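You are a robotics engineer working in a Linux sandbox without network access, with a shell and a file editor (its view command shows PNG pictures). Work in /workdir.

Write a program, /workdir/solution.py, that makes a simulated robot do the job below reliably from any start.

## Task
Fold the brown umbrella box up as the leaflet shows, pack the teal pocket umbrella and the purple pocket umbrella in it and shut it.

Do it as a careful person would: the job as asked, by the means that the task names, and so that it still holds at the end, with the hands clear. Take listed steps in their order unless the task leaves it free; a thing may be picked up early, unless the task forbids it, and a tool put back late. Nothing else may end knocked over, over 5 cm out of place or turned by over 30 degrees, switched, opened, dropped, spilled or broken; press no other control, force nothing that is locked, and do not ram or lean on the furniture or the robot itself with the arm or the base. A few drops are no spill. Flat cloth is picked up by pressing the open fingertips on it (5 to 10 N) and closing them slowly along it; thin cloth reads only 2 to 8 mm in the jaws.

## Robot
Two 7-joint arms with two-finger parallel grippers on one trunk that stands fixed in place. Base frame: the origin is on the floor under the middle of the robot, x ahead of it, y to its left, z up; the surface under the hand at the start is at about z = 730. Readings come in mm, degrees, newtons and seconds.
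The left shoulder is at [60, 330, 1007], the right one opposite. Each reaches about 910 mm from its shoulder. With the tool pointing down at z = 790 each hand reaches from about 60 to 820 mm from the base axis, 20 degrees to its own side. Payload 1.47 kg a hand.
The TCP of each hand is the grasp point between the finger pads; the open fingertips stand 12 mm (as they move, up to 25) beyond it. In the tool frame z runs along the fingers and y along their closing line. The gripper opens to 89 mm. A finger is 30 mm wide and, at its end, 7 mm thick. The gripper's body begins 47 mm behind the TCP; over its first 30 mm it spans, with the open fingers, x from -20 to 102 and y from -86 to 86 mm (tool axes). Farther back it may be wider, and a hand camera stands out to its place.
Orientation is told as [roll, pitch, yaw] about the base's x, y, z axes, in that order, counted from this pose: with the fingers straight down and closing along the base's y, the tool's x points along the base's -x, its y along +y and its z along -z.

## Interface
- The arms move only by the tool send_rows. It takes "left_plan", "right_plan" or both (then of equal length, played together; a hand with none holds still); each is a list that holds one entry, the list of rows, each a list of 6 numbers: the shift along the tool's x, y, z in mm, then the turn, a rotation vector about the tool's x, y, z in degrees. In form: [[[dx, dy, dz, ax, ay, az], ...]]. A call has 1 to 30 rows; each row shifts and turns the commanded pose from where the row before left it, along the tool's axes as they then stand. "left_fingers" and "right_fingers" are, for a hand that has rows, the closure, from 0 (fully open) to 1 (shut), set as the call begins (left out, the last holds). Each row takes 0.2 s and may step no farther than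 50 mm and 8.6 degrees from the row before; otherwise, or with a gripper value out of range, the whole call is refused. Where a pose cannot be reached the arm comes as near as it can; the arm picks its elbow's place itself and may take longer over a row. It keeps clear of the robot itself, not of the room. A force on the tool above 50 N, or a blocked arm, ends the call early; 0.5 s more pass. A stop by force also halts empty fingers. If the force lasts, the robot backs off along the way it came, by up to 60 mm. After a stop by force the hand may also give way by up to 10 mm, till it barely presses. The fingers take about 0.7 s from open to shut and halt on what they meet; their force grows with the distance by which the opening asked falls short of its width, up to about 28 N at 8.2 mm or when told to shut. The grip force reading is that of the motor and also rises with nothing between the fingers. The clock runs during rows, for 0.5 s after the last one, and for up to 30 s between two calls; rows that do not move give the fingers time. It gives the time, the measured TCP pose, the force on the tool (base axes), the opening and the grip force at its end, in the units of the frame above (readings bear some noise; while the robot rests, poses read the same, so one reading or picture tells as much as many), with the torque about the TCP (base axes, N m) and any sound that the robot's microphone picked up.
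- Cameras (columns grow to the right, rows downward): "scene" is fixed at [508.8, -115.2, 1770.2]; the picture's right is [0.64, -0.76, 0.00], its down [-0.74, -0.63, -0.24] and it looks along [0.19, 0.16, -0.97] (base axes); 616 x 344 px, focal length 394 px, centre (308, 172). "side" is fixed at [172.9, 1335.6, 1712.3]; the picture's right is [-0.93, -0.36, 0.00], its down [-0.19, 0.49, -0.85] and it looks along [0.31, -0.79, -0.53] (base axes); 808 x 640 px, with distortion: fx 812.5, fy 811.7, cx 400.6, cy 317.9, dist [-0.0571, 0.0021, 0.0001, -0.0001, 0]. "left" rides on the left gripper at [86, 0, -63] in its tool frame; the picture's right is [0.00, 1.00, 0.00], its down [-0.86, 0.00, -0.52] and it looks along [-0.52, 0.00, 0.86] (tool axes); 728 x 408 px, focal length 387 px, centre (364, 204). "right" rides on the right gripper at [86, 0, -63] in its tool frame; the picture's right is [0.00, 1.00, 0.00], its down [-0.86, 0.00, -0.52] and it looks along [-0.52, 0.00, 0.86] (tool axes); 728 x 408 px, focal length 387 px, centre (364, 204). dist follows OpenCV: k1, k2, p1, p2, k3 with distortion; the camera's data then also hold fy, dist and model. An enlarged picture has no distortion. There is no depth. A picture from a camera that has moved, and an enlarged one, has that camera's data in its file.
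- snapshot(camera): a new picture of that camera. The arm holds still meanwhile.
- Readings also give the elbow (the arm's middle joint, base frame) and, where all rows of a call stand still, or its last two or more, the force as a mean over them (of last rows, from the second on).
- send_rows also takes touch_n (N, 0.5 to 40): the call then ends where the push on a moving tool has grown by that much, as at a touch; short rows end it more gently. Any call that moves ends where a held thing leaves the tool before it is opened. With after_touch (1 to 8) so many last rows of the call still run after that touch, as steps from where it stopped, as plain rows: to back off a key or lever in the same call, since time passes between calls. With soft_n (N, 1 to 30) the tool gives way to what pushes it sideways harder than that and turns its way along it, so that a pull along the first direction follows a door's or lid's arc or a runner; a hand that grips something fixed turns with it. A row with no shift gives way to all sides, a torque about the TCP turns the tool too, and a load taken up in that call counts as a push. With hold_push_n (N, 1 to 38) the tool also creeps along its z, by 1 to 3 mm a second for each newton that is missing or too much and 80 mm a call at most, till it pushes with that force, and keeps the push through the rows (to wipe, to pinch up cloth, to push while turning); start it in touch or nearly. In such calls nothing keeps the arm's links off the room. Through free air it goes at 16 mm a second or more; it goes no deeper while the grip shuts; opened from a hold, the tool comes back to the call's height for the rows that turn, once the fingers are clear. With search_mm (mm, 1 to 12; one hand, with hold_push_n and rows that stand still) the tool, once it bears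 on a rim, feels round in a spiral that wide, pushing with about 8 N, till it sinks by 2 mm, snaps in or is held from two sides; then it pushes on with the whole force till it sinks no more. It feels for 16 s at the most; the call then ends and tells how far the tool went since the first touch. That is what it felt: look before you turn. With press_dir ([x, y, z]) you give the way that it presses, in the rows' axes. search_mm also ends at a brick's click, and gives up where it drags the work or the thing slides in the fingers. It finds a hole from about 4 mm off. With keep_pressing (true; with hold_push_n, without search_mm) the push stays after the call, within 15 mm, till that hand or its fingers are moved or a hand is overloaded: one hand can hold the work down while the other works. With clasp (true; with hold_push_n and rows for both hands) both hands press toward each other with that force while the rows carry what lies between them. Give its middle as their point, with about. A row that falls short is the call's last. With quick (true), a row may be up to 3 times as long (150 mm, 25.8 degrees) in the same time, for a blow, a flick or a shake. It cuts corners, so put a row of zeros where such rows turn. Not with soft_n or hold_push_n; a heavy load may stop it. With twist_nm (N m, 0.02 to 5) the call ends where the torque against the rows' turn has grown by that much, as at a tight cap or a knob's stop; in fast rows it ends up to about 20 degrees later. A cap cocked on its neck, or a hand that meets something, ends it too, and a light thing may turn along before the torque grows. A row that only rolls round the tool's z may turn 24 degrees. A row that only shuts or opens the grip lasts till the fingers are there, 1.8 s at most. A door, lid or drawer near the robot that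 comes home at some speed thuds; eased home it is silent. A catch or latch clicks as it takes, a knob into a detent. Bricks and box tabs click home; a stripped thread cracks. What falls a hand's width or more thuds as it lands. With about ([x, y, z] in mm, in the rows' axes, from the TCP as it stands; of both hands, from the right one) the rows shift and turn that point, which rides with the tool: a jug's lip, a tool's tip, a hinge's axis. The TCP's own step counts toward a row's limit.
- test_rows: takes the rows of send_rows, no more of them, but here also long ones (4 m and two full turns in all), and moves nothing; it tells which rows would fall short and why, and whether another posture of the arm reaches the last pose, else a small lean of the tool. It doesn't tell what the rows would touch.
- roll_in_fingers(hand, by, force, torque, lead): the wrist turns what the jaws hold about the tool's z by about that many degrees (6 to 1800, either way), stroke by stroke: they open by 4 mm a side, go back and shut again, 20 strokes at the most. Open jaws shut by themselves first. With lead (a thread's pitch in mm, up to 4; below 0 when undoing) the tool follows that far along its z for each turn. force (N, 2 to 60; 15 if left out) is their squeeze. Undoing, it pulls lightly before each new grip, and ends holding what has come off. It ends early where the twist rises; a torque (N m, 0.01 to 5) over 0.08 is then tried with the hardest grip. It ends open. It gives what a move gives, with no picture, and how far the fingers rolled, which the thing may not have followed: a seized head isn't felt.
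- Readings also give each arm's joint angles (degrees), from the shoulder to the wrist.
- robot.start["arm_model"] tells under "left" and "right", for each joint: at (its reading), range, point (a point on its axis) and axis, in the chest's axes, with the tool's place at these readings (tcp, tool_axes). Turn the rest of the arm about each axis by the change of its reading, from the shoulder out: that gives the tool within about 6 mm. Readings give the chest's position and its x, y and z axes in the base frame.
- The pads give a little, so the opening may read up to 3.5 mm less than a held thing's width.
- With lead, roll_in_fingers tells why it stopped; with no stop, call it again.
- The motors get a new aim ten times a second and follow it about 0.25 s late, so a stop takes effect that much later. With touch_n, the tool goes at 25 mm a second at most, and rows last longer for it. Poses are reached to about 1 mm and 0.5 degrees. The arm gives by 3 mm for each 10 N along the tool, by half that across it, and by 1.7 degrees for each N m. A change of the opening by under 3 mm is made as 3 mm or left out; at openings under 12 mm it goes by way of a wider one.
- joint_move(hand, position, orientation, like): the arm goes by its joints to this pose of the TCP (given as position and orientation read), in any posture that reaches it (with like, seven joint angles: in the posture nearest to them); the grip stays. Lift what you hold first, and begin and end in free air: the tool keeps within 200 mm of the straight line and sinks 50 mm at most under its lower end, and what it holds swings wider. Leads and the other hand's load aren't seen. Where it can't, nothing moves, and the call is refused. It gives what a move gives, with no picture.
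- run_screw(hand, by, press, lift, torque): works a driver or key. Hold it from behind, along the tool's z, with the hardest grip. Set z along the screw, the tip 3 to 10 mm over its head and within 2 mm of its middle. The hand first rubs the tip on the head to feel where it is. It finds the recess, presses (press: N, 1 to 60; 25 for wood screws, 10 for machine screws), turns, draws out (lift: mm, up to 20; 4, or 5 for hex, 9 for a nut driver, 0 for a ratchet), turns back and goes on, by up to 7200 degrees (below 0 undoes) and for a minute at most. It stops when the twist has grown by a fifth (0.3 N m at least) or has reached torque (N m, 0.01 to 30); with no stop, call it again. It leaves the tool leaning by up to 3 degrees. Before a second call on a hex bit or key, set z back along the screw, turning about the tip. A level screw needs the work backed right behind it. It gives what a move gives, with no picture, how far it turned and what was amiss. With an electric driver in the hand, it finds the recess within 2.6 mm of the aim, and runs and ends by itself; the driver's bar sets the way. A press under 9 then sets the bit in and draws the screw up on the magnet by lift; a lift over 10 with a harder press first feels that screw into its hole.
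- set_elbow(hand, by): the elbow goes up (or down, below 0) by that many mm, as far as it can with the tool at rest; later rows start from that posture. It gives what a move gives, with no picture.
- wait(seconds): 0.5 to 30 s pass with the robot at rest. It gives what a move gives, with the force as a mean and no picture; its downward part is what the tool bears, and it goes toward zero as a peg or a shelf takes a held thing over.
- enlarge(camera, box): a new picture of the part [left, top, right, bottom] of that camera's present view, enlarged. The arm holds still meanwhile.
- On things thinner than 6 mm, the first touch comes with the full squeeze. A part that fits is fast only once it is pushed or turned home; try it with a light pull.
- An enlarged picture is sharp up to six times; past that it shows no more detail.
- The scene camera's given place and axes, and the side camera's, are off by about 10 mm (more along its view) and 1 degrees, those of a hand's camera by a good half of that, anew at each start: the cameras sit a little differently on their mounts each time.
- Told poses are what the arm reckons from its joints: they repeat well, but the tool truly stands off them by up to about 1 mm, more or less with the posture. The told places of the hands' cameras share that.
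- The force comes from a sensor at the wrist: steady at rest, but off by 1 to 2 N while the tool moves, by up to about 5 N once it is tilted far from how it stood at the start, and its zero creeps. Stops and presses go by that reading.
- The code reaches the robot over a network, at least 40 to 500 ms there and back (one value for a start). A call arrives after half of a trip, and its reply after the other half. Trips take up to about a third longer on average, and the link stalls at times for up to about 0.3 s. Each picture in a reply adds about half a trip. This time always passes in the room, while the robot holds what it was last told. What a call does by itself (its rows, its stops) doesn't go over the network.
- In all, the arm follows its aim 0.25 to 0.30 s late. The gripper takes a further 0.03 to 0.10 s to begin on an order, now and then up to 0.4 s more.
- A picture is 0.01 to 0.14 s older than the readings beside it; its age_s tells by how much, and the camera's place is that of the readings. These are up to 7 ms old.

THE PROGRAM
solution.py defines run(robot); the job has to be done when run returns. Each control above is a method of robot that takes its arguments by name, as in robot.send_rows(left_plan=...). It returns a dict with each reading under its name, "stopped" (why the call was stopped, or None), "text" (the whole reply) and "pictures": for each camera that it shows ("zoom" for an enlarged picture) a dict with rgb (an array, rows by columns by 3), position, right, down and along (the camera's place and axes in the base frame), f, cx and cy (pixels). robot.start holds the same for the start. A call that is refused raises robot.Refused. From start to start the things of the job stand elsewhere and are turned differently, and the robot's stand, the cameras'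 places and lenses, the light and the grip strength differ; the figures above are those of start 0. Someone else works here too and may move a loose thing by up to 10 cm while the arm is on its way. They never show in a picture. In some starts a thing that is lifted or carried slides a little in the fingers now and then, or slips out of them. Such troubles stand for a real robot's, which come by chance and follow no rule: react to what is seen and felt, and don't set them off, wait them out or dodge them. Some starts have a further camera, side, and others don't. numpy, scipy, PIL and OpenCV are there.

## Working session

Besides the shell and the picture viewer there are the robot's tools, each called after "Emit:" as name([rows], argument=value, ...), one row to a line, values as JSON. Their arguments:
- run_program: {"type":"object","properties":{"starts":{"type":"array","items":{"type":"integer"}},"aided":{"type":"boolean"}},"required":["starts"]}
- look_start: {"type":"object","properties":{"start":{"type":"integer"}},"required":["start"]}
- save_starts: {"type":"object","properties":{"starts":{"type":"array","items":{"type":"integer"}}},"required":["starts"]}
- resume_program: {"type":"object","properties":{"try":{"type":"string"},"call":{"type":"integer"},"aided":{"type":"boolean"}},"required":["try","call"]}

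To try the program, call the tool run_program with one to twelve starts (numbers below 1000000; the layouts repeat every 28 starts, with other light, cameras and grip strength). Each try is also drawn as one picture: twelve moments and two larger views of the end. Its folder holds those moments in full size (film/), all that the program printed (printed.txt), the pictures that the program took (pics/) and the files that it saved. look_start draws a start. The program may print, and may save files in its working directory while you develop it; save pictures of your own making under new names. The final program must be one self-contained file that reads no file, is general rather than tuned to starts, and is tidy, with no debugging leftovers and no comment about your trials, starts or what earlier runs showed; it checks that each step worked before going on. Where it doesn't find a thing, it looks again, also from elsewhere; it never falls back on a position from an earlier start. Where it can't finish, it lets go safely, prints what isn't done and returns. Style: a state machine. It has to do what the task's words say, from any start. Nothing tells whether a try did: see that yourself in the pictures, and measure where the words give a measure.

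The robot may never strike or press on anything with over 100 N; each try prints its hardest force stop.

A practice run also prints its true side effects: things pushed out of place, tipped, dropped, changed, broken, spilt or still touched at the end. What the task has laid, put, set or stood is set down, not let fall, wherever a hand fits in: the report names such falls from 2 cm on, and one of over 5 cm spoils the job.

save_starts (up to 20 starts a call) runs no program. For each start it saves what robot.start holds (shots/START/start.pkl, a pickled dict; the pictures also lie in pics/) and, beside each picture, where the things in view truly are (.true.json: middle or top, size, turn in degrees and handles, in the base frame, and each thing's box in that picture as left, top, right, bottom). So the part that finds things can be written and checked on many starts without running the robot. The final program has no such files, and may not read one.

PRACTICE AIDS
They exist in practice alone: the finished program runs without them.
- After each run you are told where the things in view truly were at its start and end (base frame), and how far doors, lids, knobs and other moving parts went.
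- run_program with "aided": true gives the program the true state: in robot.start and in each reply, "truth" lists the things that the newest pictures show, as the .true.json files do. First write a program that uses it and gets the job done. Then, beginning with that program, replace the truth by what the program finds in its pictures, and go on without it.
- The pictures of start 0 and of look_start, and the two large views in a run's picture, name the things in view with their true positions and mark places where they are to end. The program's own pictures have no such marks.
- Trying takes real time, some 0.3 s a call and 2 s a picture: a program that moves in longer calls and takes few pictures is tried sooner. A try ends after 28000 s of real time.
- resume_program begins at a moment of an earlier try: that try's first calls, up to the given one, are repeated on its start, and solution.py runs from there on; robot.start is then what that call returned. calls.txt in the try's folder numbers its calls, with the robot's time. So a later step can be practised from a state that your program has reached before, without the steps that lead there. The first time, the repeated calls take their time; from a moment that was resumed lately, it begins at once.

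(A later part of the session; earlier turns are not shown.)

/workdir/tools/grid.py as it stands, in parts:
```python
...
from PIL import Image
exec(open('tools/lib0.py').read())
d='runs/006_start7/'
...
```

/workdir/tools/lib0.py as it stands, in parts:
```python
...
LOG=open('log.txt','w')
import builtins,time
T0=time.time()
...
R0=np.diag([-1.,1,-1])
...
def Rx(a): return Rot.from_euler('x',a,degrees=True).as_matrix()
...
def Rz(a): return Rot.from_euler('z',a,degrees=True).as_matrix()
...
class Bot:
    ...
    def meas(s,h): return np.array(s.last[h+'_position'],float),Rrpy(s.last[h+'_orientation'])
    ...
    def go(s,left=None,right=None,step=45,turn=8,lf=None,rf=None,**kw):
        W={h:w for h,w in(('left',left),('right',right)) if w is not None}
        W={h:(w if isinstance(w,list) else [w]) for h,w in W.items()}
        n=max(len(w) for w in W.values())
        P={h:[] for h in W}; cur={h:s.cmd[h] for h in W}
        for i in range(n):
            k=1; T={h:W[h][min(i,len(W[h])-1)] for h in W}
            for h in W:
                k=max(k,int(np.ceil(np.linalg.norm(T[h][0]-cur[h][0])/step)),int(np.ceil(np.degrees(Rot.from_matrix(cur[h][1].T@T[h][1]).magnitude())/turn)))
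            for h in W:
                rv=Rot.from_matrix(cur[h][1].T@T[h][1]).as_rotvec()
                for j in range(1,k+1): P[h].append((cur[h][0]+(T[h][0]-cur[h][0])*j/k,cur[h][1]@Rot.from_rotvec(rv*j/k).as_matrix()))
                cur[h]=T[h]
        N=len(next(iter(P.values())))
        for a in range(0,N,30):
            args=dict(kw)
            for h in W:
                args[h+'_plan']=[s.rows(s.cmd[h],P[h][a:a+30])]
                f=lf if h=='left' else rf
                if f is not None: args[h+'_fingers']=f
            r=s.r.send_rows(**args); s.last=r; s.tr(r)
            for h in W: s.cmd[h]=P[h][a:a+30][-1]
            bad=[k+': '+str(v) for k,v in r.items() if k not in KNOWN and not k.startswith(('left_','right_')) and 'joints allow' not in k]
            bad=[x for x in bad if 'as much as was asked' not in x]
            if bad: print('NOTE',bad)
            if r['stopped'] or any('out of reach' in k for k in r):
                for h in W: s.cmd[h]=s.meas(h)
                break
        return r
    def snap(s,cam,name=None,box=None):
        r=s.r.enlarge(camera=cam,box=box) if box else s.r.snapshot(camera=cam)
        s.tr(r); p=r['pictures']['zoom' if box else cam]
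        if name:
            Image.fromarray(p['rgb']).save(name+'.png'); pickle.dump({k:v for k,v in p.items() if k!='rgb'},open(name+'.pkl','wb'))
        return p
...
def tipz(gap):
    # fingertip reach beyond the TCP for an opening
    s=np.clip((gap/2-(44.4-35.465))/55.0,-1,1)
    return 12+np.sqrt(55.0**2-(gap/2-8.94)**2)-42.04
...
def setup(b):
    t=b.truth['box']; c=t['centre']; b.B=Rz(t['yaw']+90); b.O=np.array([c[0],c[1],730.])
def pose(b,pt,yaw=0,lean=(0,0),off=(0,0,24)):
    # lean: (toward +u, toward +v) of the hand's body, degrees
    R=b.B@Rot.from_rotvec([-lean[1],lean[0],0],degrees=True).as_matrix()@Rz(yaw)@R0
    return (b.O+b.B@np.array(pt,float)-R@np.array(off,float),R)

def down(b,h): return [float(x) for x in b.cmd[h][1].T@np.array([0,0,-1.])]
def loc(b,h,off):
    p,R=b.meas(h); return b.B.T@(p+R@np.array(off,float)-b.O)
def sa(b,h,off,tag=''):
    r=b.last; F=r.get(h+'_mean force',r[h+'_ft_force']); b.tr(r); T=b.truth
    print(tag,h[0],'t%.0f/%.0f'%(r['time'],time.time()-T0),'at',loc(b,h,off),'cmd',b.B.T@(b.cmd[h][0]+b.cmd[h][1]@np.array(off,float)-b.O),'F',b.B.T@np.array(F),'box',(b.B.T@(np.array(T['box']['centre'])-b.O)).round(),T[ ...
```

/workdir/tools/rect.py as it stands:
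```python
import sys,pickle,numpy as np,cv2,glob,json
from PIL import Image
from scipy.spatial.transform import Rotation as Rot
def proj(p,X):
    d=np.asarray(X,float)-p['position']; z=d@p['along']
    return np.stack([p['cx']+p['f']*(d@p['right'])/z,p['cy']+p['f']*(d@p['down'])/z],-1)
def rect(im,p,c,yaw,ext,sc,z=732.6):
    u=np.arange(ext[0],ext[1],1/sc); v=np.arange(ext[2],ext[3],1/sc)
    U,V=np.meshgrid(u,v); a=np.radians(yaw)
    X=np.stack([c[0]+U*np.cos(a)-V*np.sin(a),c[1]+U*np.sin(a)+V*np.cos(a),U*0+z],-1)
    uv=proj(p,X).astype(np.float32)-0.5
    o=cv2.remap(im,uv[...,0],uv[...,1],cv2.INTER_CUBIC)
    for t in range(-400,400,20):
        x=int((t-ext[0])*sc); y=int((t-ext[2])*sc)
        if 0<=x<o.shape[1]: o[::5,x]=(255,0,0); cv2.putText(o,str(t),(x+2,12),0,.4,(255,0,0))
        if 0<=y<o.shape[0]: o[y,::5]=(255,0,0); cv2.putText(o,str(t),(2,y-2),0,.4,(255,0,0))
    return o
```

Emit:
run_program(starts=[6,7], aided=true)

```text
start 6: the program ran to its end; ended at 28 s after 19 calls; force stops 0; side effects: none; picture: runs/010_start6/film.png
truly, at the start (base frame, mm): brown umbrella box middle [475.0, 56.0, 731.0], turned -90.0 degrees; teal pocket umbrella middle [526.0, 321.0, 744.0], turned -71.0 degrees; brown umbrella box inside top [476.0, 56.0, 733.0], turned -90.0 degrees; purple pocket umbrella middle [518.0, -217.0, 744.0], turned -91.0 degrees; brown umbrella box right side middle [474.0, -67.0, 731.0], turned to 0.0 degrees (shut 90.0, open 0.0); brown umbrella box right front ear middle [384.0, -66.0, 731.0], turned to -0.0 degrees (shut 90.0, open 0.0); brown umbrella box left front ear middle [385.0, 180.0, 731.0], turned to -0.0 degrees (shut 90.0, open 0.0); brown umbrella box right back ear middle [561.0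, -67.0, 731.0], turned to 0.0 degrees (shut 90.0, open 0.0); brown umbrella box left side middle [475.0, 180.0, 731.0], turned to 0.0 degrees (shut 90.0, open 0.0); brown umbrella box front wall middle [386.0, 57.0, 731.0], turned to -0.0 degrees (shut 90.0, open 0.0); brown umbrella box left back ear middle [563.0, 179.0, 731.0], turned to 0.0 degrees (shut 90.0, open 0.0); brown umbrella box wall top middle [361.0, 57.0, 731.0], turned to -0.0 degrees (shut 90.0, open 0.0); brown umbrella box inner wall middle [337.0, 57.0, 731.0], turned to 0.0 degrees (shut 90.0, open 0.0); brown umbrella box right lid wing middle [648.0, -58.0, 731.0], turned to 0.0 degrees (shut 90.0, open 0.0); brown umbrella box back wall middle [563.0, 56.0, 731.0], turned to -0.0 degrees (shut 90.0, open 0.0); brown umbrella box left lid wing middle [649.0, 168.0, 731.0], turned to 0.0 degrees (shut 90.0, open 0.0)
truly, at the end (base frame, mm): brown umbrella box middle [475.0, 56.0, 731.0], turned -90.0 degrees; teal pocket umbrella middle [526.0, 321.0, 744.0], turned -71.0 degrees; brown umbrella box inside top [476.0, 56.0, 733.0], turned -90.0 degrees; purple pocket umbrella middle [518.0, -217.0, 744.0], turned -91.0 degrees; brown umbrella box back wall middle [563.0, 56.0, 731.0], turned to -0.0 degrees (shut 90.0, open 0.0); brown umbrella box left back ear middle [563.0, 179.0, 731.0], turned to 0.0 degrees (shut 90.0, open 0.0); brown umbrella box left side middle [475.0, 180.0, 731.0], turned to 0.0 degrees (shut 90.0, open 0.0); brown umbrella box lid middle [646.0, 56.0, 731.0], turned to -0.0 degrees (shut 90.0, open 0.0); brown umbrella box left lid wing middle [649.0, 168.0, 731.0], turned to 0.0 degrees (shut 90.0, open 0.0); brown umbrella box front wall middle [386.0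, 57.0, 731.0], turned to -0.0 degrees (shut 90.0, open 0.0); brown umbrella box left front ear middle [385.0, 180.0, 731.0], turned to -0.0 degrees (shut 90.0, open 0.0); brown umbrella box wall top middle [361.0, 57.0, 731.0], turned to -0.0 degrees (shut 90.0, open 0.0); brown umbrella box right back ear middle [561.0, -67.0, 731.0], turned to 0.0 degrees (shut 90.0, open 0.0); brown umbrella box right side middle [474.0, -67.0, 731.0], turned to 0.0 degrees (shut 90.0, open 0.0); brown umbrella box inner wall middle [337.0, 57.0, 731.0], turned to 0.0 degrees (shut 90.0, open 0.0); brown umbrella box lid flap middle [724.0, 55.0, 731.0], turned to 0.0 degrees (shut 90.0, open 0.0)
truly, parts that move: brown umbrella box right side turns from 90 (shut) to 0 (open) degrees: 0 at the start, 0 to 0 on the way, 0 at the end; brown umbrella box right front ear turns from 90 (shut) to 0 (open) degrees: -0 at the start, -0 to -0 on the way, -0 at the end; brown umbrella box left front ear turns from 90 (shut) to 0 (open) degrees: -0 at the start, -0 to -0 on the way, -0 at the end; brown umbrella box right back ear turns from 90 (shut) to 0 (open) degrees: 0 at the start, 0 to 0 on the way, 0 at the end; brown umbrella box left side turns from 90 (shut) to 0 (open) degrees: 0 at the start, 0 to 0 on the way, 0 at the end; brown umbrella box front wall turns from 90 (shut) to 0 (open) degrees: -0 at the start, -0 to -0 on the way, -0 at the end; brown umbrella box left back ear turns from 90 (shut) to 0 (open) degrees: 0 at the start, 0 to 0 on the way, 0 at the end; brown umbrella box wall top turns from 90 (shut) to 0 (open) degrees: -0 at the start, -0 to -0 on the way, -0 at the end

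start 7: the program ran to its end; ended at 29 s after 19 calls; force stops 0; side effects: none; picture: runs/010_start7/film.png
truly, at the start (base frame, mm): brown umbrella box middle [524.0, 27.0, 731.0], turned -90.0 degrees; teal pocket umbrella middle [567.0, 292.0, 744.0], turned -108.0 degrees; brown umbrella box inside top [525.0, 27.0, 733.0], turned -90.0 degrees; purple pocket umbrella middle [567.0, -252.0, 744.0], turned -113.0 degrees; brown umbrella box right front ear middle [433.0, -95.0, 731.0], turned to -0.0 degrees (shut 90.0, open 0.0); brown umbrella box left front ear middle [434.0, 151.0, 731.0], turned to -0.0 degrees (shut 90.0, open 0.0); brown umbrella box right side middle [523.0, -96.0, 731.0], turned to 0.0 degrees (shut 90.0, open 0.0); brown umbrella box left side middle [524.0, 151.0, 731.0], turned to 0.0 degrees (shut 90.0, open 0.0); brown umbrella box wall top middle [411.0, 28.0, 731.0], turned to -0.0 degrees (shut 90.0, open 0.0); brown umbrella box inner wall middle [386.0, 28.0, 731.0], turned to 0.0 degrees (shut 90.0, open 0.0); brown umbrella box front wall middle [435.0, 28.0, 731.0], turned to -0.0 degrees (shut 90.0, open 0.0); brown umbrella box right back ear middle [611.0, -96.0, 731.0], turned to 0.0 degrees (shut 90.0, open 0.0); brown umbrella box left back ear middle [612.0, 150.0, 731.0], turned to 0.0 degrees (shut 90.0, open 0.0); brown umbrella box back wall middle [612.0, 27.0, 731.0], turned to -0.0 degrees (shut 90.0, open 0.0); brown umbrella box right lid wing middle [697.0, -86.0, 731.0], turned to 0.0 degrees (shut 90.0, open 0.0); brown umbrella box left lid wing middle [698.0, 140.0, 731.0], turned to 0.0 degrees (shut 90.0, open 0.0)
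truly, at the end (base frame, mm): brown umbrella box middle [524.0, 27.0, 731.0], turned -90.0 degrees; teal pocket umbrella middle [567.0, 292.0, 744.0], turned -108.0 degrees; brown umbrella box inside top [525.0, 27.0, 733.0], turned -90.0 degrees; purple pocket umbrella middle [567.0, -252.0, 744.0], turned -113.0 degrees; brown umbrella box back wall middle [612.0, 27.0, 731.0], turned to -0.0 degrees (shut 90.0, open 0.0); brown umbrella box left back ear middle [612.0, 150.0, 731.0], turned to 0.0 degrees (shut 90.0, open 0.0); brown umbrella box left side middle [524.0, 151.0, 731.0], turned to 0.0 degrees (shut 90.0, open 0.0); brown umbrella box lid middle [695.0, 27.0, 731.0], turned to -0.0 degrees (shut 90.0, open 0.0); brown umbrella box left lid wing middle [698.0, 140.0, 731.0], turned to 0.0 degrees (shut 90.0, open 0.0); brown umbrella box front wall middle [435.0, 28.0, 731.0], turned to -0.0 degrees (shut 90.0, open 0.0); brown umbrella box left front ear middle [434.0, 151.0, 731.0], turned to -0.0 degrees (shut 90.0, open 0.0); brown umbrella box wall top middle [411.0, 28.0, 731.0], turned to -0.0 degrees (shut 90.0, open 0.0); brown umbrella box right back ear middle [611.0, -96.0, 731.0], turned to 0.0 degrees (shut 90.0, open 0.0); brown umbrella box right side middle [523.0, -96.0, 731.0], turned to 0.0 degrees (shut 90.0, open 0.0); brown umbrella box inner wall middle [386.0, 28.0, 731.0], turned to 0.0 degrees (shut 90.0, open 0.0); brown umbrella box lid flap middle [774.0, 26.0, 731.0], turned to 0.0 degrees (shut 90.0, open 0.0)
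truly, parts that move: brown umbrella box right front ear turns from 90 (shut) to 0 (open) degrees: -0 at the start, -0 to -0 on the way, -0 at the end; brown umbrella box left front ear turns from 90 (shut) to 0 (open) degrees: -0 at the start, -0 to -0 on the way, -0 at the end; brown umbrella box right side turns from 90 (shut) to 0 (open) degrees: 0 at the start, 0 to 0 on the way, 0 at the end; brown umbrella box left side turns from 90 (shut) to 0 (open) degrees: 0 at the start, 0 to 0 on the way, 0 at the end; brown umbrella box wall top turns from 90 (shut) to 0 (open) degrees: -0 at the start, -0 to -0 on the way, -0 at the end; brown umbrella box inner wall turns from 90 (shut) to 0 (open) degrees: 0 at the start, 0 to 0 on the way, 0 at the end; brown umbrella box front wall turns from 90 (shut) to 0 (open) degrees: -0 at the start, -0 to -0 on the way, -0 at the end; brown umbrella box right back ear turns from 90 (shut) to 0 (open) degrees: 0 at the start, 0 to 0 on the way, 0 at the end
```

```bash
cd /workdir; cat runs/$(ls runs | tail -1)/log.txt | cut -c1-250; ls runs
```

```text
003_start3
004_start3
005_start7
006_start7
007_start7
008_start7
009_start7
010_start6
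010_start7
```

```bash
cd /workdir; cat > tools/t1.py <<'E'
exec(open('tools/rect.py').read())
d='runs/010_start6/'
o=[]
for n,ext in (('v1',(-170,-20,20,160)),('v2',(10,160,20,160)),('v7',(130,280,20,160))):
    p=pickle.load(open(d+n+'.pkl','rb')); im=np.array(Image.open(d+n+'.png'))
    o.append(rect(im,p,(475,56),-0.4,ext,4))
a=np.hstack(o)
o=[]
for n in ('v0','v5'):
    p=pickle.load(open(d+n+'.pkl','rb')); im=np.array(Image.open(d+n+'.png'))
    o.append(rect(im,p,(475,56),-0.4,(-170,280,-160,160),2))
Image.fromarray(np.vstack([a,np.hstack(o)])).save('view/a.png')
E
python3 tools/t1.py
```

```text
(no output)
```

View /workdir/view/a.png

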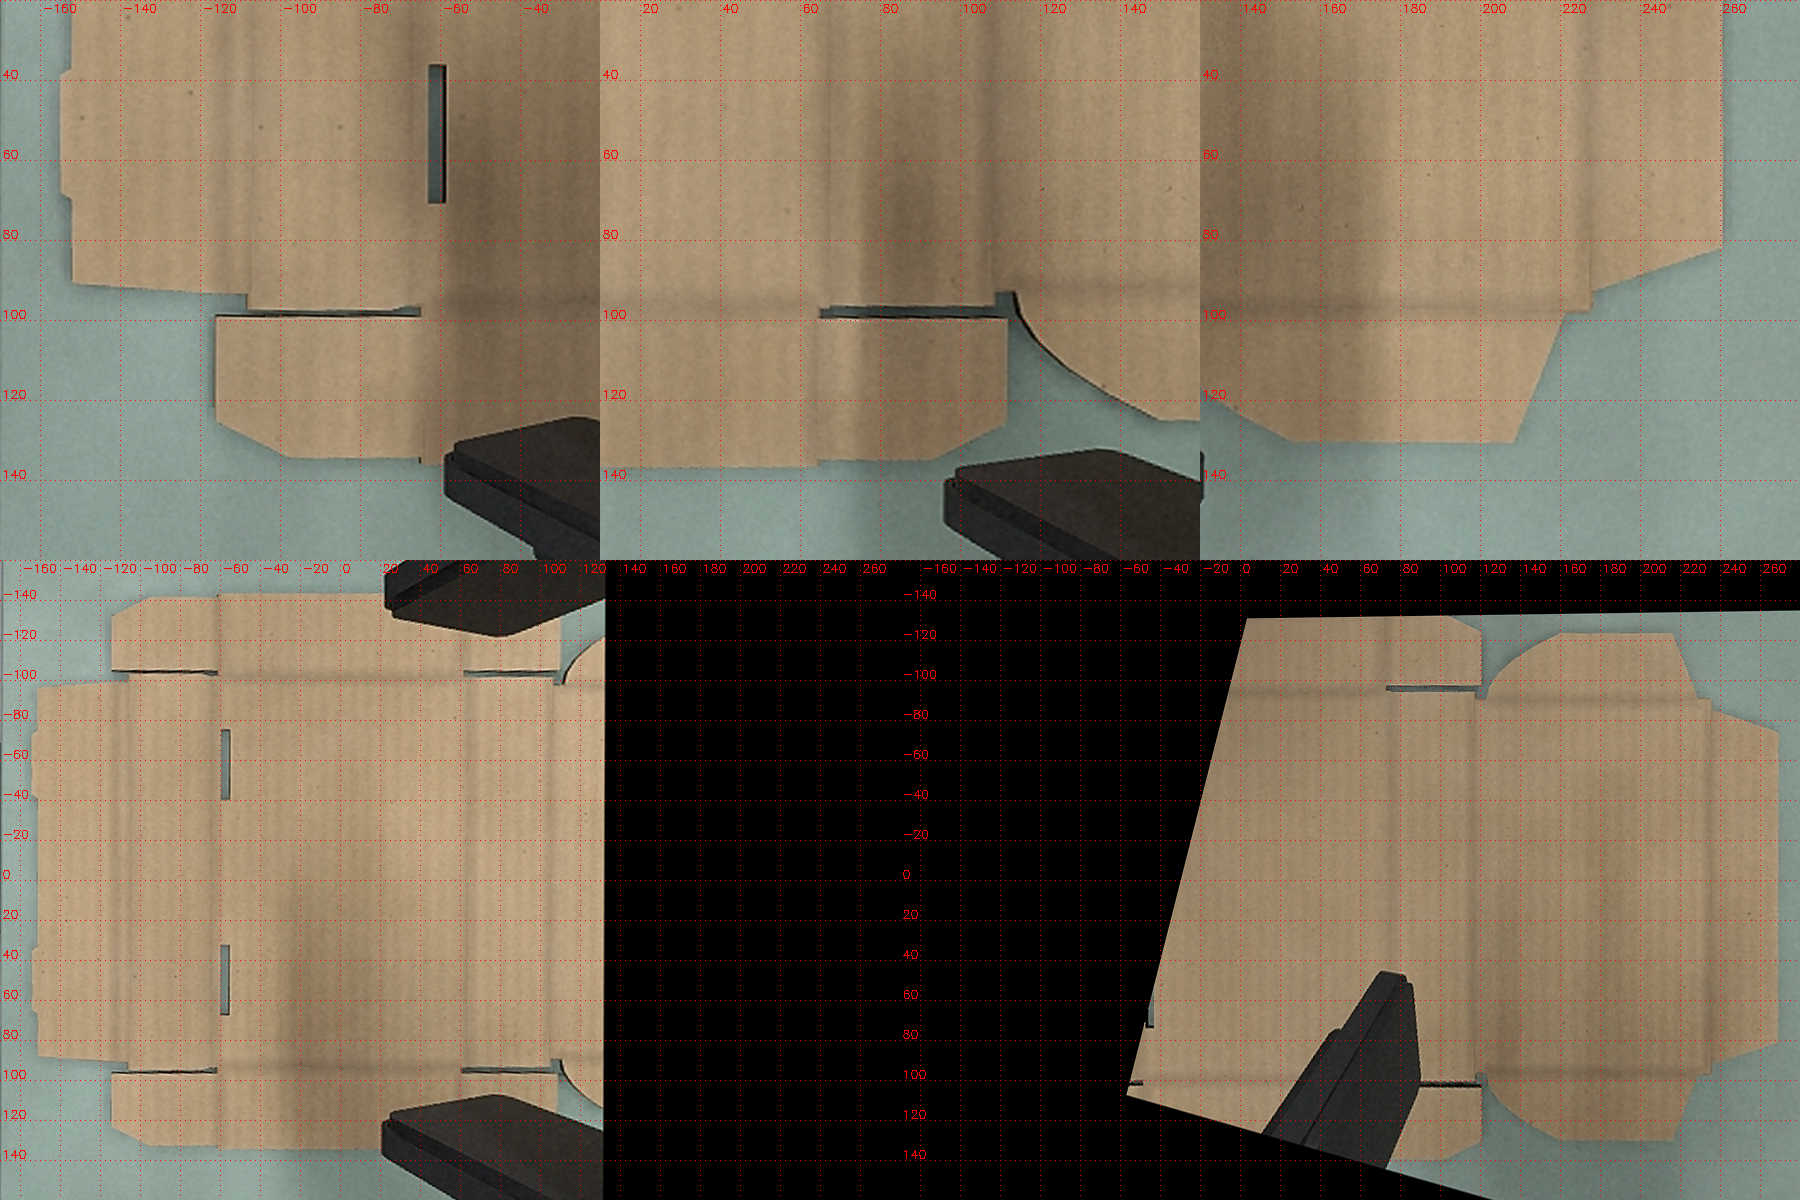

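```bash
cd /workdir
python3 - <<'E'
s=open('tools/lib0.py').read()
s=s.replace("""                for h in W: s.cmd[h]=s.meas(h)
                break
""","""                m=re.search(r'stopped in row (\\d+)',r['stopped'] or '')
                for h in W:
                    s.cmd[h]=s.meas(h)
                    if m and "on the row's line" in r['stopped']:
                        i=int(m.group(1))-1; L=[c0[h]]+P[h][a:a+30]; p0,p1=L[i][0],L[i+1][0]; d=p1-p0
                        if d@d>1e-6: s.cmd[h]=(p0+d*((s.cmd[h][0]-p0)@d)/(d@d),L[i][1])
                break
            DATA.append(({h:s.cmd[h] for h in s.cmd},{k:v for k,v in r.items() if k not in('pictures','truth','text')})); pickle.dump(DATA,open('data.pkl','wb'))
""").replace("            r=s.r.send_rows(**args)","            c0=dict(s.cmd)\n            r=s.r.send_rows(**args)").replace("import builtins,time","import builtins,time,re\nDATA=[]")
s+='''
SG={'left':1,'right':-1}
def force(b,h): r=b.last; return b.B.T@np.array(r.get(h+'_mean force',r[h+'_ft_force']))
def shifted(b,h,d): return (b.cmd[h][0]+b.B@np.array(d,float),b.cmd[h][1])
def refit(b):
    t=b.truth['box']; c=t['centre']; b.O=np.array([c[0],c[1],730.]); b.B=Rz(t['yaw']+90)
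def hold(b,h,u,v,yaw,lean,P=28):
    H=lambda z:pose(b,(u,v,z),yaw,lean)
    b.go(**{h:[H(70),H(12)],h[0]+'f':1.0})
    b.go(**{h:H(-3)},touch_n=2,step=4)
    b.go(**{h:[shifted(b,h,(0,0,-2.5))]*2}); sa(b,h,(0,0,24),'hold')
    for k in range(2):
        F=force(b,h); g=P/max(F[2],3)
        dz=-min((P-F[2])*0.22,4)
        b.go(**{h:[shifted(b,h,(F[0]*.55*min(g,2),F[1]*.55*min(g,2),dz))]*2}); sa(b,h,(0,0,24),'hold')
def closure(gap): return 1-gap/88.8
'''
open('tools/lib0.py','w').write(s)
E
cat > exp.py <<'E'
def side(b,h):
    s=SG[h]; gap=50; tz=tipz(gap); A=(-15,28,tz); Bf=(-15,-28,tz); M=(-15,0,tz)
    def L(v,z,rho=0,psi=0,off=M,u=0):
        R=b.B@Rz(270*s)@R0@Rz(psi)@Rx(rho)
        return (b.O+b.B@np.array([u,s*v,z])-R@np.array(off,float),R)
    b.go(**{h:[L(156,60),L(150,5,0,3)],h[0]+'f':closure(gap)})
    b.go(**{h:L(150,-5,0,3)},touch_n=2,step=3); z0=loc(b,h,M)[2]; sa(b,h,M,'table')
    b.go(**{h:[L(138,z0-.6,0,3)]*2},step=6); sa(b,h,A,'A');sa(b,h,Bf,'B')
    b.go(**{h:[L(138,z0+5.5,-8,3)]*2},step=3,turn=3); sa(b,h,A,'A');sa(b,h,Bf,'B')
    b.go(**{h:[L(137,z0+5.5,-8,-3)]*2},step=3,turn=3); sa(b,h,A,'A');sa(b,h,Bf,'B')
    for phi in (20,30,45,60,75,90):
        a=np.radians(phi)
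        b.go(**{h:[L(101.5+43*np.cos(a)+1.3*np.sin(a)-7,min(43*np.sin(a)-7,30),0,-3 if phi<25 else 0)]*2},step=4,turn=4); sa(b,h,M,'arc%d'%phi)
    for k in range(2):
        at=loc(b,h,M); a=np.radians(107); want=101.5+(at[2]-1.3)/np.tan(a)+1.3/np.sin(a)
        b.go(**{h:[shifted(b,h,(0,s*want-at[1],0))]*2},step=4); sa(b,h,M,'over')
    b.go(**{h:[L(115,30)]*2},step=10); sa(b,h,M,'free')
def ear(b,h,e,yaw):
    s=SG[h]; piv=np.array([63.2*e,101.5*s]); R=pose(b,(0,0,0),yaw)[1]
    cs=np.array([[x,y,0] for x,y in ((15,6.1),(8,13.2))]); cs=np.vstack([cs*[i,j,1] for i in(1,-1) for j in (1,-1)])@(b.B.T@R).T
    def P(phi,r=36,off=0,z=14):
        a=np.radians(phi); t=np.array([e*np.cos(a),-s*np.sin(a)]); n=np.array([e*np.sin(a),s*np.cos(a)])
        k=np.argmin(cs[:,:2]@n+1e-3*cs[:,:2]@t); c=piv+t*r+n*(1.3+off)-cs[k,:2]
        c=piv+t*(r-4)+n*(1.3+off-(cs[:,:2]@n).min())
        return pose(b,(*c,z),yaw)
    b.go(**{h:[P(0,off=8,z=60),P(0,off=8)],h[0]+'f':1.0})
    for phis in ((0,15,30,45),(60,75,90),(100,107,107)):
        b.go(**{h:[P(p,off=-1) for p in phis]},step=8); sa(b,h,(0,0,24),'ear')
    b.go(**{h:[P(90,off=3),P(75,off=3),P(75,off=3,z=60)]},step=15); sa(b,h,(0,0,24),'free')
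def run(robot):
    b=Bot(robot); setup(b)
    b.go(right=[pose(b,(0,-200,200),y) for y in (-90,-180,-270)],left=[pose(b,(0,200,200),y) for y in (90,180,270)],rf=1.0,lf=1.0)
    b.snap('scene')
    hold(b,'right',0,-15,-270,(0,-15))
    side(b,'left')
    b.go(left=shifted(b,'left',(0,0,40)))
    ear(b,'left',-1,270)
    ear(b,'left',1,270)
    sa(b,'right',(0,0,24),'hold')
    b.snap('left','end')
E
cat tools/lib0.py tools/kin.py exp.py > solution.py
```

```text
(no output)
```

Emit:
run_program(starts=[6], aided=true)

```text
start 6: the program ran to its end; ended at 54 s after 34 calls; force stops 0; side effects: umbrella box is still touched; picture: runs/011_start6/film.png
truly, at the start (base frame, mm): brown umbrella box middle [475.0, 56.0, 731.0], turned -90.0 degrees; teal pocket umbrella middle [526.0, 321.0, 744.0], turned -71.0 degrees; brown umbrella box inside top [476.0, 56.0, 733.0], turned -90.0 degrees; purple pocket umbrella middle [518.0, -217.0, 744.0], turned -91.0 degrees; brown umbrella box right side middle [474.0, -67.0, 731.0], turned to 0.0 degrees (shut 90.0, open 0.0); brown umbrella box right front ear middle [384.0, -66.0, 731.0], turned to -0.0 degrees (shut 90.0, open 0.0); brown umbrella box left front ear middle [385.0, 180.0, 731.0], turned to -0.0 degrees (shut 90.0, open 0.0); brown umbrella box right back ear middle [561.0, -67.0, 731.0], turned to 0.0 degrees (shut 90.0, open 0.0); brown umbrella box left side middle [475.0, 180.0, 731.0], turned to 0.0 degrees (shut 90.0, open 0.0); brown umbrella box front wall middle [386.0, 57.0, 731.0], turned to -0.0 degrees (shut 90.0, open 0.0); brown umbrella box left back ear middle [563.0, 179.0, 731.0], turned to 0.0 degrees (shut 90.0, open 0.0); brown umbrella box wall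 top middle [361.0, 57.0, 731.0], turned to -0.0 degrees (shut 90.0, open 0.0); brown umbrella box inner wall middle [337.0, 57.0, 731.0], turned to 0.0 degrees (shut 90.0, open 0.0); brown umbrella box right lid wing middle [648.0, -58.0, 731.0], turned to 0.0 degrees (shut 90.0, open 0.0); brown umbrella box back wall middle [563.0, 56.0, 731.0], turned to -0.0 degrees (shut 90.0, open 0.0); brown umbrella box left lid wing middle [649.0, 168.0, 731.0], turned to 0.0 degrees (shut 90.0, open 0.0)
truly, at the end (base frame, mm): brown umbrella box middle [475.0, 46.0, 731.0], turned -90.0 degrees; teal pocket umbrella middle [526.0, 321.0, 744.0], turned -71.0 degrees; brown umbrella box inside top [477.0, 46.0, 733.0], turned -90.0 degrees; purple pocket umbrella middle [518.0, -217.0, 744.0], turned -91.0 degrees; brown umbrella box left back ear middle [563.0, 169.0, 732.0], turned to 0.0 degrees (shut 90.0, open 0.0); brown umbrella box back wall middle [564.0, 46.0, 731.0], turned to 0.0 degrees (shut 90.0, open 0.0); brown umbrella box front wall middle [387.0, 47.0, 732.0], turned to 0.0 degrees (shut 90.0, open 0.0); brown umbrella box right side middle [475.0, -77.0, 732.0], turned to 0.0 degrees (shut 90.0, open 0.0); brown umbrella box wall top middle [362.0, 47.0, 732.0], turned to -0.0 degrees (shut 90.0, open 0.0); brown umbrella box left lid wing middle [649.0, 159.0, 732.0], turned to 0.0 degrees (shut 90.0, open 0.0); brown umbrella box left side middle [476.0, 170.0, 732.0], turned to 0.8 degrees (shut 90.0, open 0.0); brown umbrella box inner wall middle [338.0, 47.0, 732.0], turned to -0.0 degrees (shut 90.0, open 0.0); brown umbrella box right back ear middle [563.0, -77.0, 732.0], turned to 0.0 degrees (shut 90.0, open 0.0); brown umbrella box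 lid middle [647.0, 46.0, 731.0], turned to -0.0 degrees (shut 90.0, open 0.0); brown umbrella box right front ear middle [385.0, -76.0, 732.0], turned to -0.0 degrees (shut 90.0, open 0.0); brown umbrella box left front ear middle [385.0, 170.0, 732.0], turned to -0.0 degrees (shut 90.0, open 0.0)
truly, parts that move: brown umbrella box right side turns from 90 (shut) to 0 (open) degrees: 0 at the start, 0 to 0 on the way, 0 at the end; brown umbrella box right front ear turns from 90 (shut) to 0 (open) degrees: -0 at the start, -0 to -0 on the way, -0 at the end; brown umbrella box left front ear turns from 90 (shut) to 0 (open) degrees: -0 at the start, -0 to -0 on the way, -0 at the end; brown umbrella box right back ear turns from 90 (shut) to 0 (open) degrees: 0 at the start, 0 to 0 on the way, 0 at the end; brown umbrella box left side turns from 90 (shut) to 0 (open) degrees: 0 at the start, 0 to 1.4 on the way, 0.8 at the end; brown umbrella box front wall turns from 90 (shut) to 0 (open) degrees: -0 at the start, -0 to -0 on the way, 0 at the end; brown umbrella box left back ear turns from 90 (shut) to 0 (open) degrees: 0 at the start, 0 to 0 on the way, 0 at the end; brown umbrella box wall top turns from 90 (shut) to 0 (open) degrees: -0 at the start, -0 to -0 on the way, -0 at the end
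```

```bash
cd /workdir; cat runs/$(ls runs | tail -1)/log.txt | cut -c1-250
```

```text
hold r t13/29 at [  0.  -15.1   7.6] cmd [  0.  -15.    5.3] F [-0.8 -1.   3.4] box [0. 1. 1.] -90.0 0 
hold r t14/32 at [  0.1 -15.    7.5] cmd [ -0.9 -16.1   1.3] F [-1.3 -0.1  9.1] box [0. 1. 1.] -90.0 0 
hold r t15/35 at [  0.2 -15.    7.3] cmd [ -2.3 -16.2  -2.7] F [-3.1 -2.2 16.3] box [0. 1. 1.] -90.0 0 
table l t18/42 at [ -0.4 149.7   0.5] cmd [  0.  150.    0.4] F [-0.3  0.2  0.5] box [0. 1. 1.] -90.0 0 
A l t20/45 at [ 28.5 137.1   0.5] cmd [ 28.  136.5  -0.1] F [0.3 2.7 2.7] box [ 0. -7.  1.] -90.0 0 
B l t20/45 at [-27.5 139.9   0.4] cmd [-28.  139.5  -0.1] F [0.3 2.7 2.7] box [ 0. -7.  1.] -90.0 0 
A l t21/49 at [ 27.8 135.5   9.5] cmd [ 27.7 136.5   9.9] F [-0.2  0.1 -0.1] box [ 0. -9.  1.] -90.0 0 ls=1
B l t21/49 at [-27.6 138.6   1.9] cmd [-27.7 139.5   2.1] F [-0.2  0.1 -0.1] box [ 0. -9.  1.] -90.0 0 ls=1
A l t23/52 at [ 27.7 138.1   9.2] cmd [ 27.7 138.5   9.9] F [ 0.   0.4 -0.1] box [ 0. -9.  1.] -90.0 0 ls=1
B l t23/52 at [-27.7 135.3   1.6] cmd [-27.7 135.5   2.1] F [ 0.   0.4 -0.1] box [ 0. -9.  1.] -90.0 0 ls=1
arc20 l t24/54 at [  0.2 134.8   7.4] cmd [  0.  135.4   7.7] F [ 0.2 -0.2  0. ] box [  0. -10.   1.] -90.0 0 ls=1
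arc30 l t25/56 at [  0.2 132.   14.1] cmd [  0.  132.4  14.5] F [-0.3  0.  -0.1] box [  0. -10.   1.] -90.0 0 ls=1
arc45 l t26/59 at [  0.4 124.9  23.8] cmd [  0.  125.8  23.4] F [-0.2  0.1  0. ] box [  0. -10.   1.] -90.0 0 ls=1
arc60 l t28/61 at [  0.  116.5  29.6] cmd [  0.  117.1  30. ] F [-0.1  0.3  0.1] box [  0. -10.   1.] -90.0 0 ls=1
arc75 l t29/63 at [ -0.  106.3  29.8] cmd [  0.  106.9  30. ] F [ 0.   0.2 -0.4] box [  0. -10.   1.] -90.0 0 ls=1
arc90 l t31/66 at [ 0.1 95.1 29.9] cmd [ 0.  95.8 30. ] F [ 0.1 -0.3 -0.2] box [  0. -10.   1.] -90.0 0 ls=1
over l t32/68 at [-0.2 94.3 29.8] cmd [ 0.  94.9 30. ] F [ 0.   0.1 -0.1] box [  0. -10.   1.] -90.0 0 ls=1
over l t33/70 at [-0.1 94.4 29.8] cmd [ 0.  94.8 30. ] F [-0.1  0.1 -0.1] box [  0. -10.   1.] -90.0 0 ls=1
free l t34/73 at [  0.1 114.5  29.8] cmd [  0. 115.  30.] F [-0.3 -0.1 -0.4] box [  0. -10.   1.] -90.0 0 ls=1
ear l t39/82 at [-96.3  88.8  13.5] cmd [-96.6  89.7  14. ] F [ 0.   0.  -0.2] box [  0. -10.   1.] -90.0 0 ls=1
ear l t41/85 at [-77.1  69.2  13.7] cmd [-76.7  69.5  14. ] F [-0.2 -0.1 -0.5] box [  0. -10.   1.] -90.0 0 ls=1
ear l t42/87 at [-68.4  66.1  14. ] cmd [-68.4  66.4  14. ] F [ 0.   0.  -0.3] box [  0. -10.   1.] -90.0 0 ls=1
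free l t44/91 at [-90.5  75.3  59.8] cmd [-90.   75.5  60. ] F [-0.1  0.1 -0.2] box [  0. -10.   1.] -90.0 0 ls=1
ear l t48/101 at [97.  88.9 13.6] cmd [96.6 89.7 14. ] F [ 0.2  0.1 -0.3] box [  0. -10.   1.] -90.0 0 ls=1
ear l t50/104 at [76.7 68.7 13.8] cmd [76.7 69.5 14. ] F [ 0.1  0.1 -0.1] box [  0. -10.   1.] -90.0 0 ls=1
ear l t52/106 at [68.5 65.6 13.5] cmd [68.4 66.4 14. ] F [ 0.2  0.2 -0.2] box [  0. -10.   1.] -90.0 0 ls=1
free l t53/109 at [90.1 74.7 60. ] cmd [90.  75.5 60. ] F [ 0.2  0.1 -0.2] box [  0. -10.   1.] -90.0 0 ls=1
hold r t53/109 at [  0.2 -15.    7.7] cmd [ -2.3 -16.2  -2.7] F [0.4 0.2 1.1] box [  0. -10.   1.] -90.0 0 ls=1
```

```bash
cd /workdir
python3 - <<'E'
s=open('tools/lib0.py').read()
i=s.index("    b.go(**{h:[shifted(b,h,(0,0,-2.5))]*2})"); j=s.index("def closure")
s=s[:i]+'''    b.go(**{h:[b.cmd[h]]*4},hold_push_n=P/2,press_dir=down(b,h),keep_pressing=True); sa(b,h,(0,0,24),'hold')
    F=force(b,h); g=P/max(F[2],5)*0.6
    p,R=b.cmd[h]; d=b.B@np.array([F[0]*g,F[1]*g,0])
    b.go(**{h:[(p+d*min(1,k/3),R) for k in range(1,7)]},hold_push_n=P,press_dir=down(b,h),keep_pressing=True); sa(b,h,(0,0,24),'hold')
def unhold(b,h,up=60):
    b.cmd[h]=b.meas(h); b.go(**{h:[shifted(b,h,(0,0,up))]*2}); sa(b,h,(0,0,24),'unhold'); b.cmd[h]=b.meas(h)
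'''+s[j:]
open('tools/lib0.py','w').write(s)
s=open('exp.py').read()
s=s.replace("    b.snap('left','end')","""    b.snap('left','end')
    unhold(b,'right')
    L=lambda z:pose(b,(0,170,z),270)
    b.go(left=[L(60),L(4)]); b.go(left=[L(-4)]*2); sa(b,'left',(0,0,24),'pushed')
    b.last=robot.wait(seconds=1); sa(b,'left',(0,0,24),'wait')
    b.go(right=b.cmd['right']); sa(b,'left',(0,0,24),'idle')
    b.go(left=[L(-4)]*2); sa(b,'left',(0,0,24),'zero')
    b.go(left=[L(20)]*2); sa(b,'left',(0,0,24),'up')
""")
open('exp.py','w').write(s)
E
cat tools/lib0.py tools/kin.py exp.py > solution.py
```

```text
(no output)
```

Emit:
run_program(starts=[6], aided=true)

```text
start 6: the program ran to its end; ended at 63 s after 40 calls; force stops 0; side effects: none; picture: runs/012_start6/film.png
truly, at the start (base frame, mm): brown umbrella box middle [475.0, 56.0, 731.0], turned -90.0 degrees; teal pocket umbrella middle [526.0, 321.0, 744.0], turned -71.0 degrees; brown umbrella box inside top [476.0, 56.0, 733.0], turned -90.0 degrees; purple pocket umbrella middle [518.0, -217.0, 744.0], turned -91.0 degrees; brown umbrella box right side middle [474.0, -67.0, 731.0], turned to 0.0 degrees (shut 90.0, open 0.0); brown umbrella box right front ear middle [384.0, -66.0, 731.0], turned to -0.0 degrees (shut 90.0, open 0.0); brown umbrella box left front ear middle [385.0, 180.0, 731.0], turned to -0.0 degrees (shut 90.0, open 0.0); brown umbrella box right back ear middle [561.0, -67.0, 731.0], turned to 0.0 degrees (shut 90.0, open 0.0); brown umbrella box left side middle [475.0, 180.0, 731.0], turned to 0.0 degrees (shut 90.0, open 0.0); brown umbrella box front wall middle [386.0, 57.0, 731.0], turned to -0.0 degrees (shut 90.0, open 0.0); brown umbrella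 box left back ear middle [563.0, 179.0, 731.0], turned to 0.0 degrees (shut 90.0, open 0.0); brown umbrella box wall top middle [361.0, 57.0, 731.0], turned to -0.0 degrees (shut 90.0, open 0.0); brown umbrella box inner wall middle [337.0, 57.0, 731.0], turned to 0.0 degrees (shut 90.0, open 0.0); brown umbrella box right lid wing middle [648.0, -58.0, 731.0], turned to 0.0 degrees (shut 90.0, open 0.0); brown umbrella box back wall middle [563.0, 56.0, 731.0], turned to -0.0 degrees (shut 90.0, open 0.0); brown umbrella box left lid wing middle [649.0, 168.0, 731.0], turned to 0.0 degrees (shut 90.0, open 0.0)
truly, at the end (base frame, mm): brown umbrella box middle [476.0, 55.0, 731.0], turned -90.0 degrees; teal pocket umbrella middle [526.0, 321.0, 744.0], turned -71.0 degrees; brown umbrella box inside top [477.0, 55.0, 733.0], turned -90.0 degrees; purple pocket umbrella middle [518.0, -217.0, 744.0], turned -91.0 degrees; brown umbrella box left side middle [476.0, 174.0, 744.0], turned to 35.5 degrees (shut 90.0, open 0.0); brown umbrella box left back ear middle [563.0, 174.0, 743.0], turned to -1.5 degrees (shut 90.0, open 0.0); brown umbrella box left front ear middle [386.0, 175.0, 744.0], turned to -1.2 degrees (shut 90.0, open 0.0); brown umbrella box front wall middle [387.0, 55.0, 732.0], turned to 0.0 degrees (shut 90.0, open 0.0); brown umbrella box back wall middle [564.0, 55.0, 732.0], turned to 0.0 degrees (shut 90.0, open 0.0); brown umbrella box right side middle [476.0, -68.0, 732.0], turned to 0.1 degrees (shut 90.0, open 0.0); brown umbrella box wall top middle [363.0, 55.0, 732.0], turned to -0.0 degrees (shut 90.0, open 0.0); brown umbrella box right front ear middle [385.0, -68.0, 732.0], turned to 0.0 degrees (shut 90.0, open 0.0); brown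 umbrella box right back ear middle [563.0, -68.0, 732.0], turned to 0.1 degrees (shut 90.0, open 0.0); brown umbrella box inner wall middle [338.0, 55.0, 732.0], turned to -0.0 degrees (shut 90.0, open 0.0); brown umbrella box left lid wing middle [650.0, 168.0, 732.0], turned to -0.0 degrees (shut 90.0, open 0.0); brown umbrella box lid middle [647.0, 55.0, 732.0], turned to -0.0 degrees (shut 90.0, open 0.0)
truly, parts that move: brown umbrella box right side turns from 90 (shut) to 0 (open) degrees: 0 at the start, 0 to 0.1 on the way, 0.1 at the end; brown umbrella box right front ear turns from 90 (shut) to 0 (open) degrees: -0 at the start, -0 to -0 on the way, 0 at the end; brown umbrella box left front ear turns from 90 (shut) to 0 (open) degrees: -0 at the start, -1.5 to -0 on the way, -1.2 at the end; brown umbrella box right back ear turns from 90 (shut) to 0 (open) degrees: 0 at the start, 0 to 0.1 on the way, 0.1 at the end; brown umbrella box left side turns from 90 (shut) to 0 (open) degrees: 0 at the start, 0 to 106.9 on the way, 35.5 at the end; brown umbrella box front wall turns from 90 (shut) to 0 (open) degrees: -0 at the start, -0 to -0 on the way, 0 at the end; brown umbrella box left back ear turns from 90 (shut) to 0 (open) degrees: 0 at the start, -1.5 to 0.1 on the way, -1.5 at the end; brown umbrella box wall top turns from 90 (shut) to 0 (open) degrees: -0 at the start, -0 to -0 on the way, -0 at the end
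```

```bash
cd /workdir; cat runs/$(ls runs | tail -1)/log.txt | cut -c1-250
```

```text
hold r t13/16 at [  0.9 -15.    7.2] cmd [  0.  -15.    7.7] F [-4.1 -2.9 12.1] box [1. 1. 1.] -90.0 0 
hold r t15/20 at [  0.8 -14.9   7.2] cmd [ -5.7 -19.    7.7] F [-2.3 -0.2 27.2] box [1. 1. 1.] -90.0 0 
table l t18/28 at [  0.1 149.1   0.4] cmd [  0.  150.    0.4] F [ 0.  -0.2  0.4] box [1. 1. 1.] -90.0 0 
A l t20/31 at [ 29.4 145.2   0.5] cmd [ 28.  136.5  -0.2] F [-1.4 13.7  4.3] box [1. 1. 1.] -90.0 0 
B l t20/31 at [-26.6 147.2   0.4] cmd [-28.  139.5  -0.2] F [-1.4 13.7  4.3] box [1. 1. 1.] -90.0 0 
A l t21/36 at [ 29.4 144.    8.4] cmd [ 27.7 136.5   9.8] F [ 1.7 11.2 -0.2] box [1. 1. 1.] -90.0 0 ls=10
B l t21/36 at [-26.  146.2   0.6] cmd [-27.7 139.5   2. ] F [ 1.7 11.2 -0.2] box [1. 1. 1.] -90.0 0 ls=10
A l t23/41 at [ 28.2 145.6   8.4] cmd [ 27.7 138.5   9.8] F [ 0.9 13.  -0.3] box [1. 0. 1.] -90.0 0 ls=11
B l t23/41 at [-27.2 143.4   0.5] cmd [-27.7 135.5   2. ] F [ 0.9 13.  -0.3] box [1. 0. 1.] -90.0 0 ls=11
arc20 l t24/45 at [ -0.4 143.2   5.4] cmd [  0.  135.4   7.7] F [-0.3 13.6 -0.6] box [ 1. -1.  1.] -90.0 0 ls=17
arc30 l t25/49 at [ -0.2 139.2  12.5] cmd [  0.  132.4  14.5] F [-1.9 11.   0.6] box [ 1. -1.  1.] -90.0 0 ls=28
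arc45 l t26/53 at [  0.  130.6  24. ] cmd [  0.  125.8  23.4] F [-2.7  9.9  4.5] box [ 1. -1.  1.] -90.0 0 ls=48
arc60 l t28/58 at [  0.7 118.6  30.4] cmd [  0.  117.1  30. ] F [0.2 5.  2.1] box [ 1. -1.  1.] -90.0 0 ls=67
arc75 l t29/62 at [  0.8 109.   30.9] cmd [  0.  106.9  30. ] F [0.4 3.7 1.6] box [ 1. -1.  1.] -90.0 0 ls=81
arc90 l t31/66 at [ 0.8 97.5 30.7] cmd [ 0.  95.8 30. ] F [0.  4.1 1.3] box [ 1. -1.  1.] -90.0 0 ls=99
over l t32/69 at [ 0.8 93.6 30. ] cmd [ 0.  92.1 30. ] F [0.6 4.4 0.6] box [ 1. -1.  1.] -90.0 0 ls=107
over l t33/73 at [ 0.7 93.8 30. ] cmd [ 0.  92.6 30. ] F [ 1.1  3.6 -0.3] box [ 1. -1.  1.] -90.0 0 ls=107
free l t34/77 at [  0.5 114.2  29.8] cmd [  0. 115.  30.] F [-0.5  0.6 -0.7] box [ 1. -1.  1.] -90.0 0 ls=74
ear l t39/92 at [-96.   89.3  13.6] cmd [-96.6  89.7  14. ] F [-0.1  0.1 -0.2] box [ 1. -1.  1.] -90.0 0 lfe=-2 ls=36
ear l t41/97 at [-76.3  69.5  13.5] cmd [-76.7  69.5  14. ] F [ 0.3 -0.3  0.2] box [ 1. -1.  1.] -90.0 0 lfe=-2 ls=36
ear l t42/100 at [-68.5  65.9  13.7] cmd [-68.4  66.4  14. ] F [-0.1  0.2 -0.3] box [ 1. -1.  1.] -90.0 0 lfe=-2 ls=36
free l t45/105 at [-89.6  75.   59.4] cmd [-90.   75.5  60. ] F [0.1 0.  0. ] box [ 1. -1.  1.] -90.0 0 lfe=-2 ls=36
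ear l t49/115 at [97.6 88.2 14.1] cmd [96.6 89.7 14. ] F [ 0.  -0.3 -0.2] box [ 1. -1.  1.] -90.0 0 lbe=-2 lfe=-1 ls=36
ear l t51/118 at [77.8 68.3 14.2] cmd [76.7 69.5 14. ] F [ 0.  -0.2 -0.2] box [ 1. -1.  1.] -90.0 0 lbe=-2 lfe=-1 ls=36
ear l t52/122 at [69.3 64.9 14.4] cmd [68.4 66.4 14. ] F [0.3 0.  0. ] box [ 1. -1.  1.] -90.0 0 lbe=-2 lfe=-1 ls=36
free l t54/126 at [90.3 74.3 60. ] cmd [90.  75.5 60. ] F [ 0.1  0.3 -0.5] box [ 1. -1.  1.] -90.0 0 lbe=-2 lfe=-1 ls=36
hold r t54/126 at [  1.5 -16.5   6.8] cmd [ -5.7 -19.    7.7] F [-2.1 -2.8 28.5] box [ 1. -1.  1.] -90.0 0 lbe=-2 lfe=-1 ls=36
unhold r t56/130 at [ -5.  -19.6  47.8] cmd [  1.5 -16.5  66.8] F [ 0.4 -0.3 -0.2] box [ 1. -1.  1.] -90.0 0 lbe=-2 lfe=-1 ls=36
pushed l t59/134 at [  1.2 169.2   0.3] cmd [  0. 170.  -4.] F [-5.   1.3 12.1] box [ 1. -1.  1.] -90.0 0 lbe=-2 lfe=-1 ls=36
wait l t60/136 at [  1.2 169.2   0.3] cmd [  0. 170.  -4.] F [-5.   1.4 12.3] box [ 1. -1.  1.] -90.0 0 lbe=-2 lfe=-1 ls=36
idle l t61/137 at [  1.2 169.2   0.3] cmd [  0. 170.  -4.] F [-5.   1.4 12.3] box [ 1. -1.  1.] -90.0 0 lbe=-2 lfe=-1 ls=36
zero l t62/138 at [  1.2 169.2   0.3] cmd [  0. 170.  -4.] F [-5.   1.4 12.3] box [ 1. -1.  1.] -90.0 0 lbe=-2 lfe=-1 ls=36
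up l t63/139 at [  1.5 169.1  19. ] cmd [  0. 170.  20.] F [ 0.  -0.1 -0.3] box [ 1. -1.  1.] -90.0 0 lbe=-2 lfe=-1 ls=36
```

```bash
cd /workdir
awk '$2>30 && $2<37' runs/012_start6/calls.txt
cp exp.py exp_side.py
cat > exp.py <<'E'
def run(robot):
    b=Bot(robot); setup(b); h='left'; s=1
    gap=50; M=(-15,0,tipz(gap))
    L=lambda v,z:pose(b,(0,v,z),270,off=M)
    b.go(left=[L(130,30)]*2,step=10); sa(b,h,M,'free')
    b.last=robot.wait(seconds=5); sa(b,h,M,'5s')
    def Q(phi,r=33,pre=0):
        a=np.radians(phi); return L(101.5+r*np.cos(a)+(1.3-pre)*np.sin(a),1.3+r*np.sin(a)-(1.3-pre)*np.cos(a))
    for top in (107,120,130,140,150):
        b.go(left=[L(105,32)]+[Q(p,pre=2) for p in range(95,top,8)]+[Q(top,pre=2)]*3,step=6); sa(b,h,M,'top')
        if top in (120,):
            for p in (112,104,96,88): b.go(left=[Q(p,pre=2)]*3,step=6); sa(b,h,M,'back')
        b.go(left=[Q(p) for p in range(top if top!=120 else 90,89,-10)]+[L(125,34)]*2,step=10); sa(b,h,M,'free')
    b.last=robot.wait(seconds=20); sa(b,h,M,'20s')
E
cat tools/lib0.py tools/kin.py exp.py > solution.py
```

```text
18 30.9 s send_rows
19 31.9 s send_rows
20 33.0 s send_rows
21 34.4 s send_rows
22 35.3 s send_rows
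23 36.9 s send_rows
```

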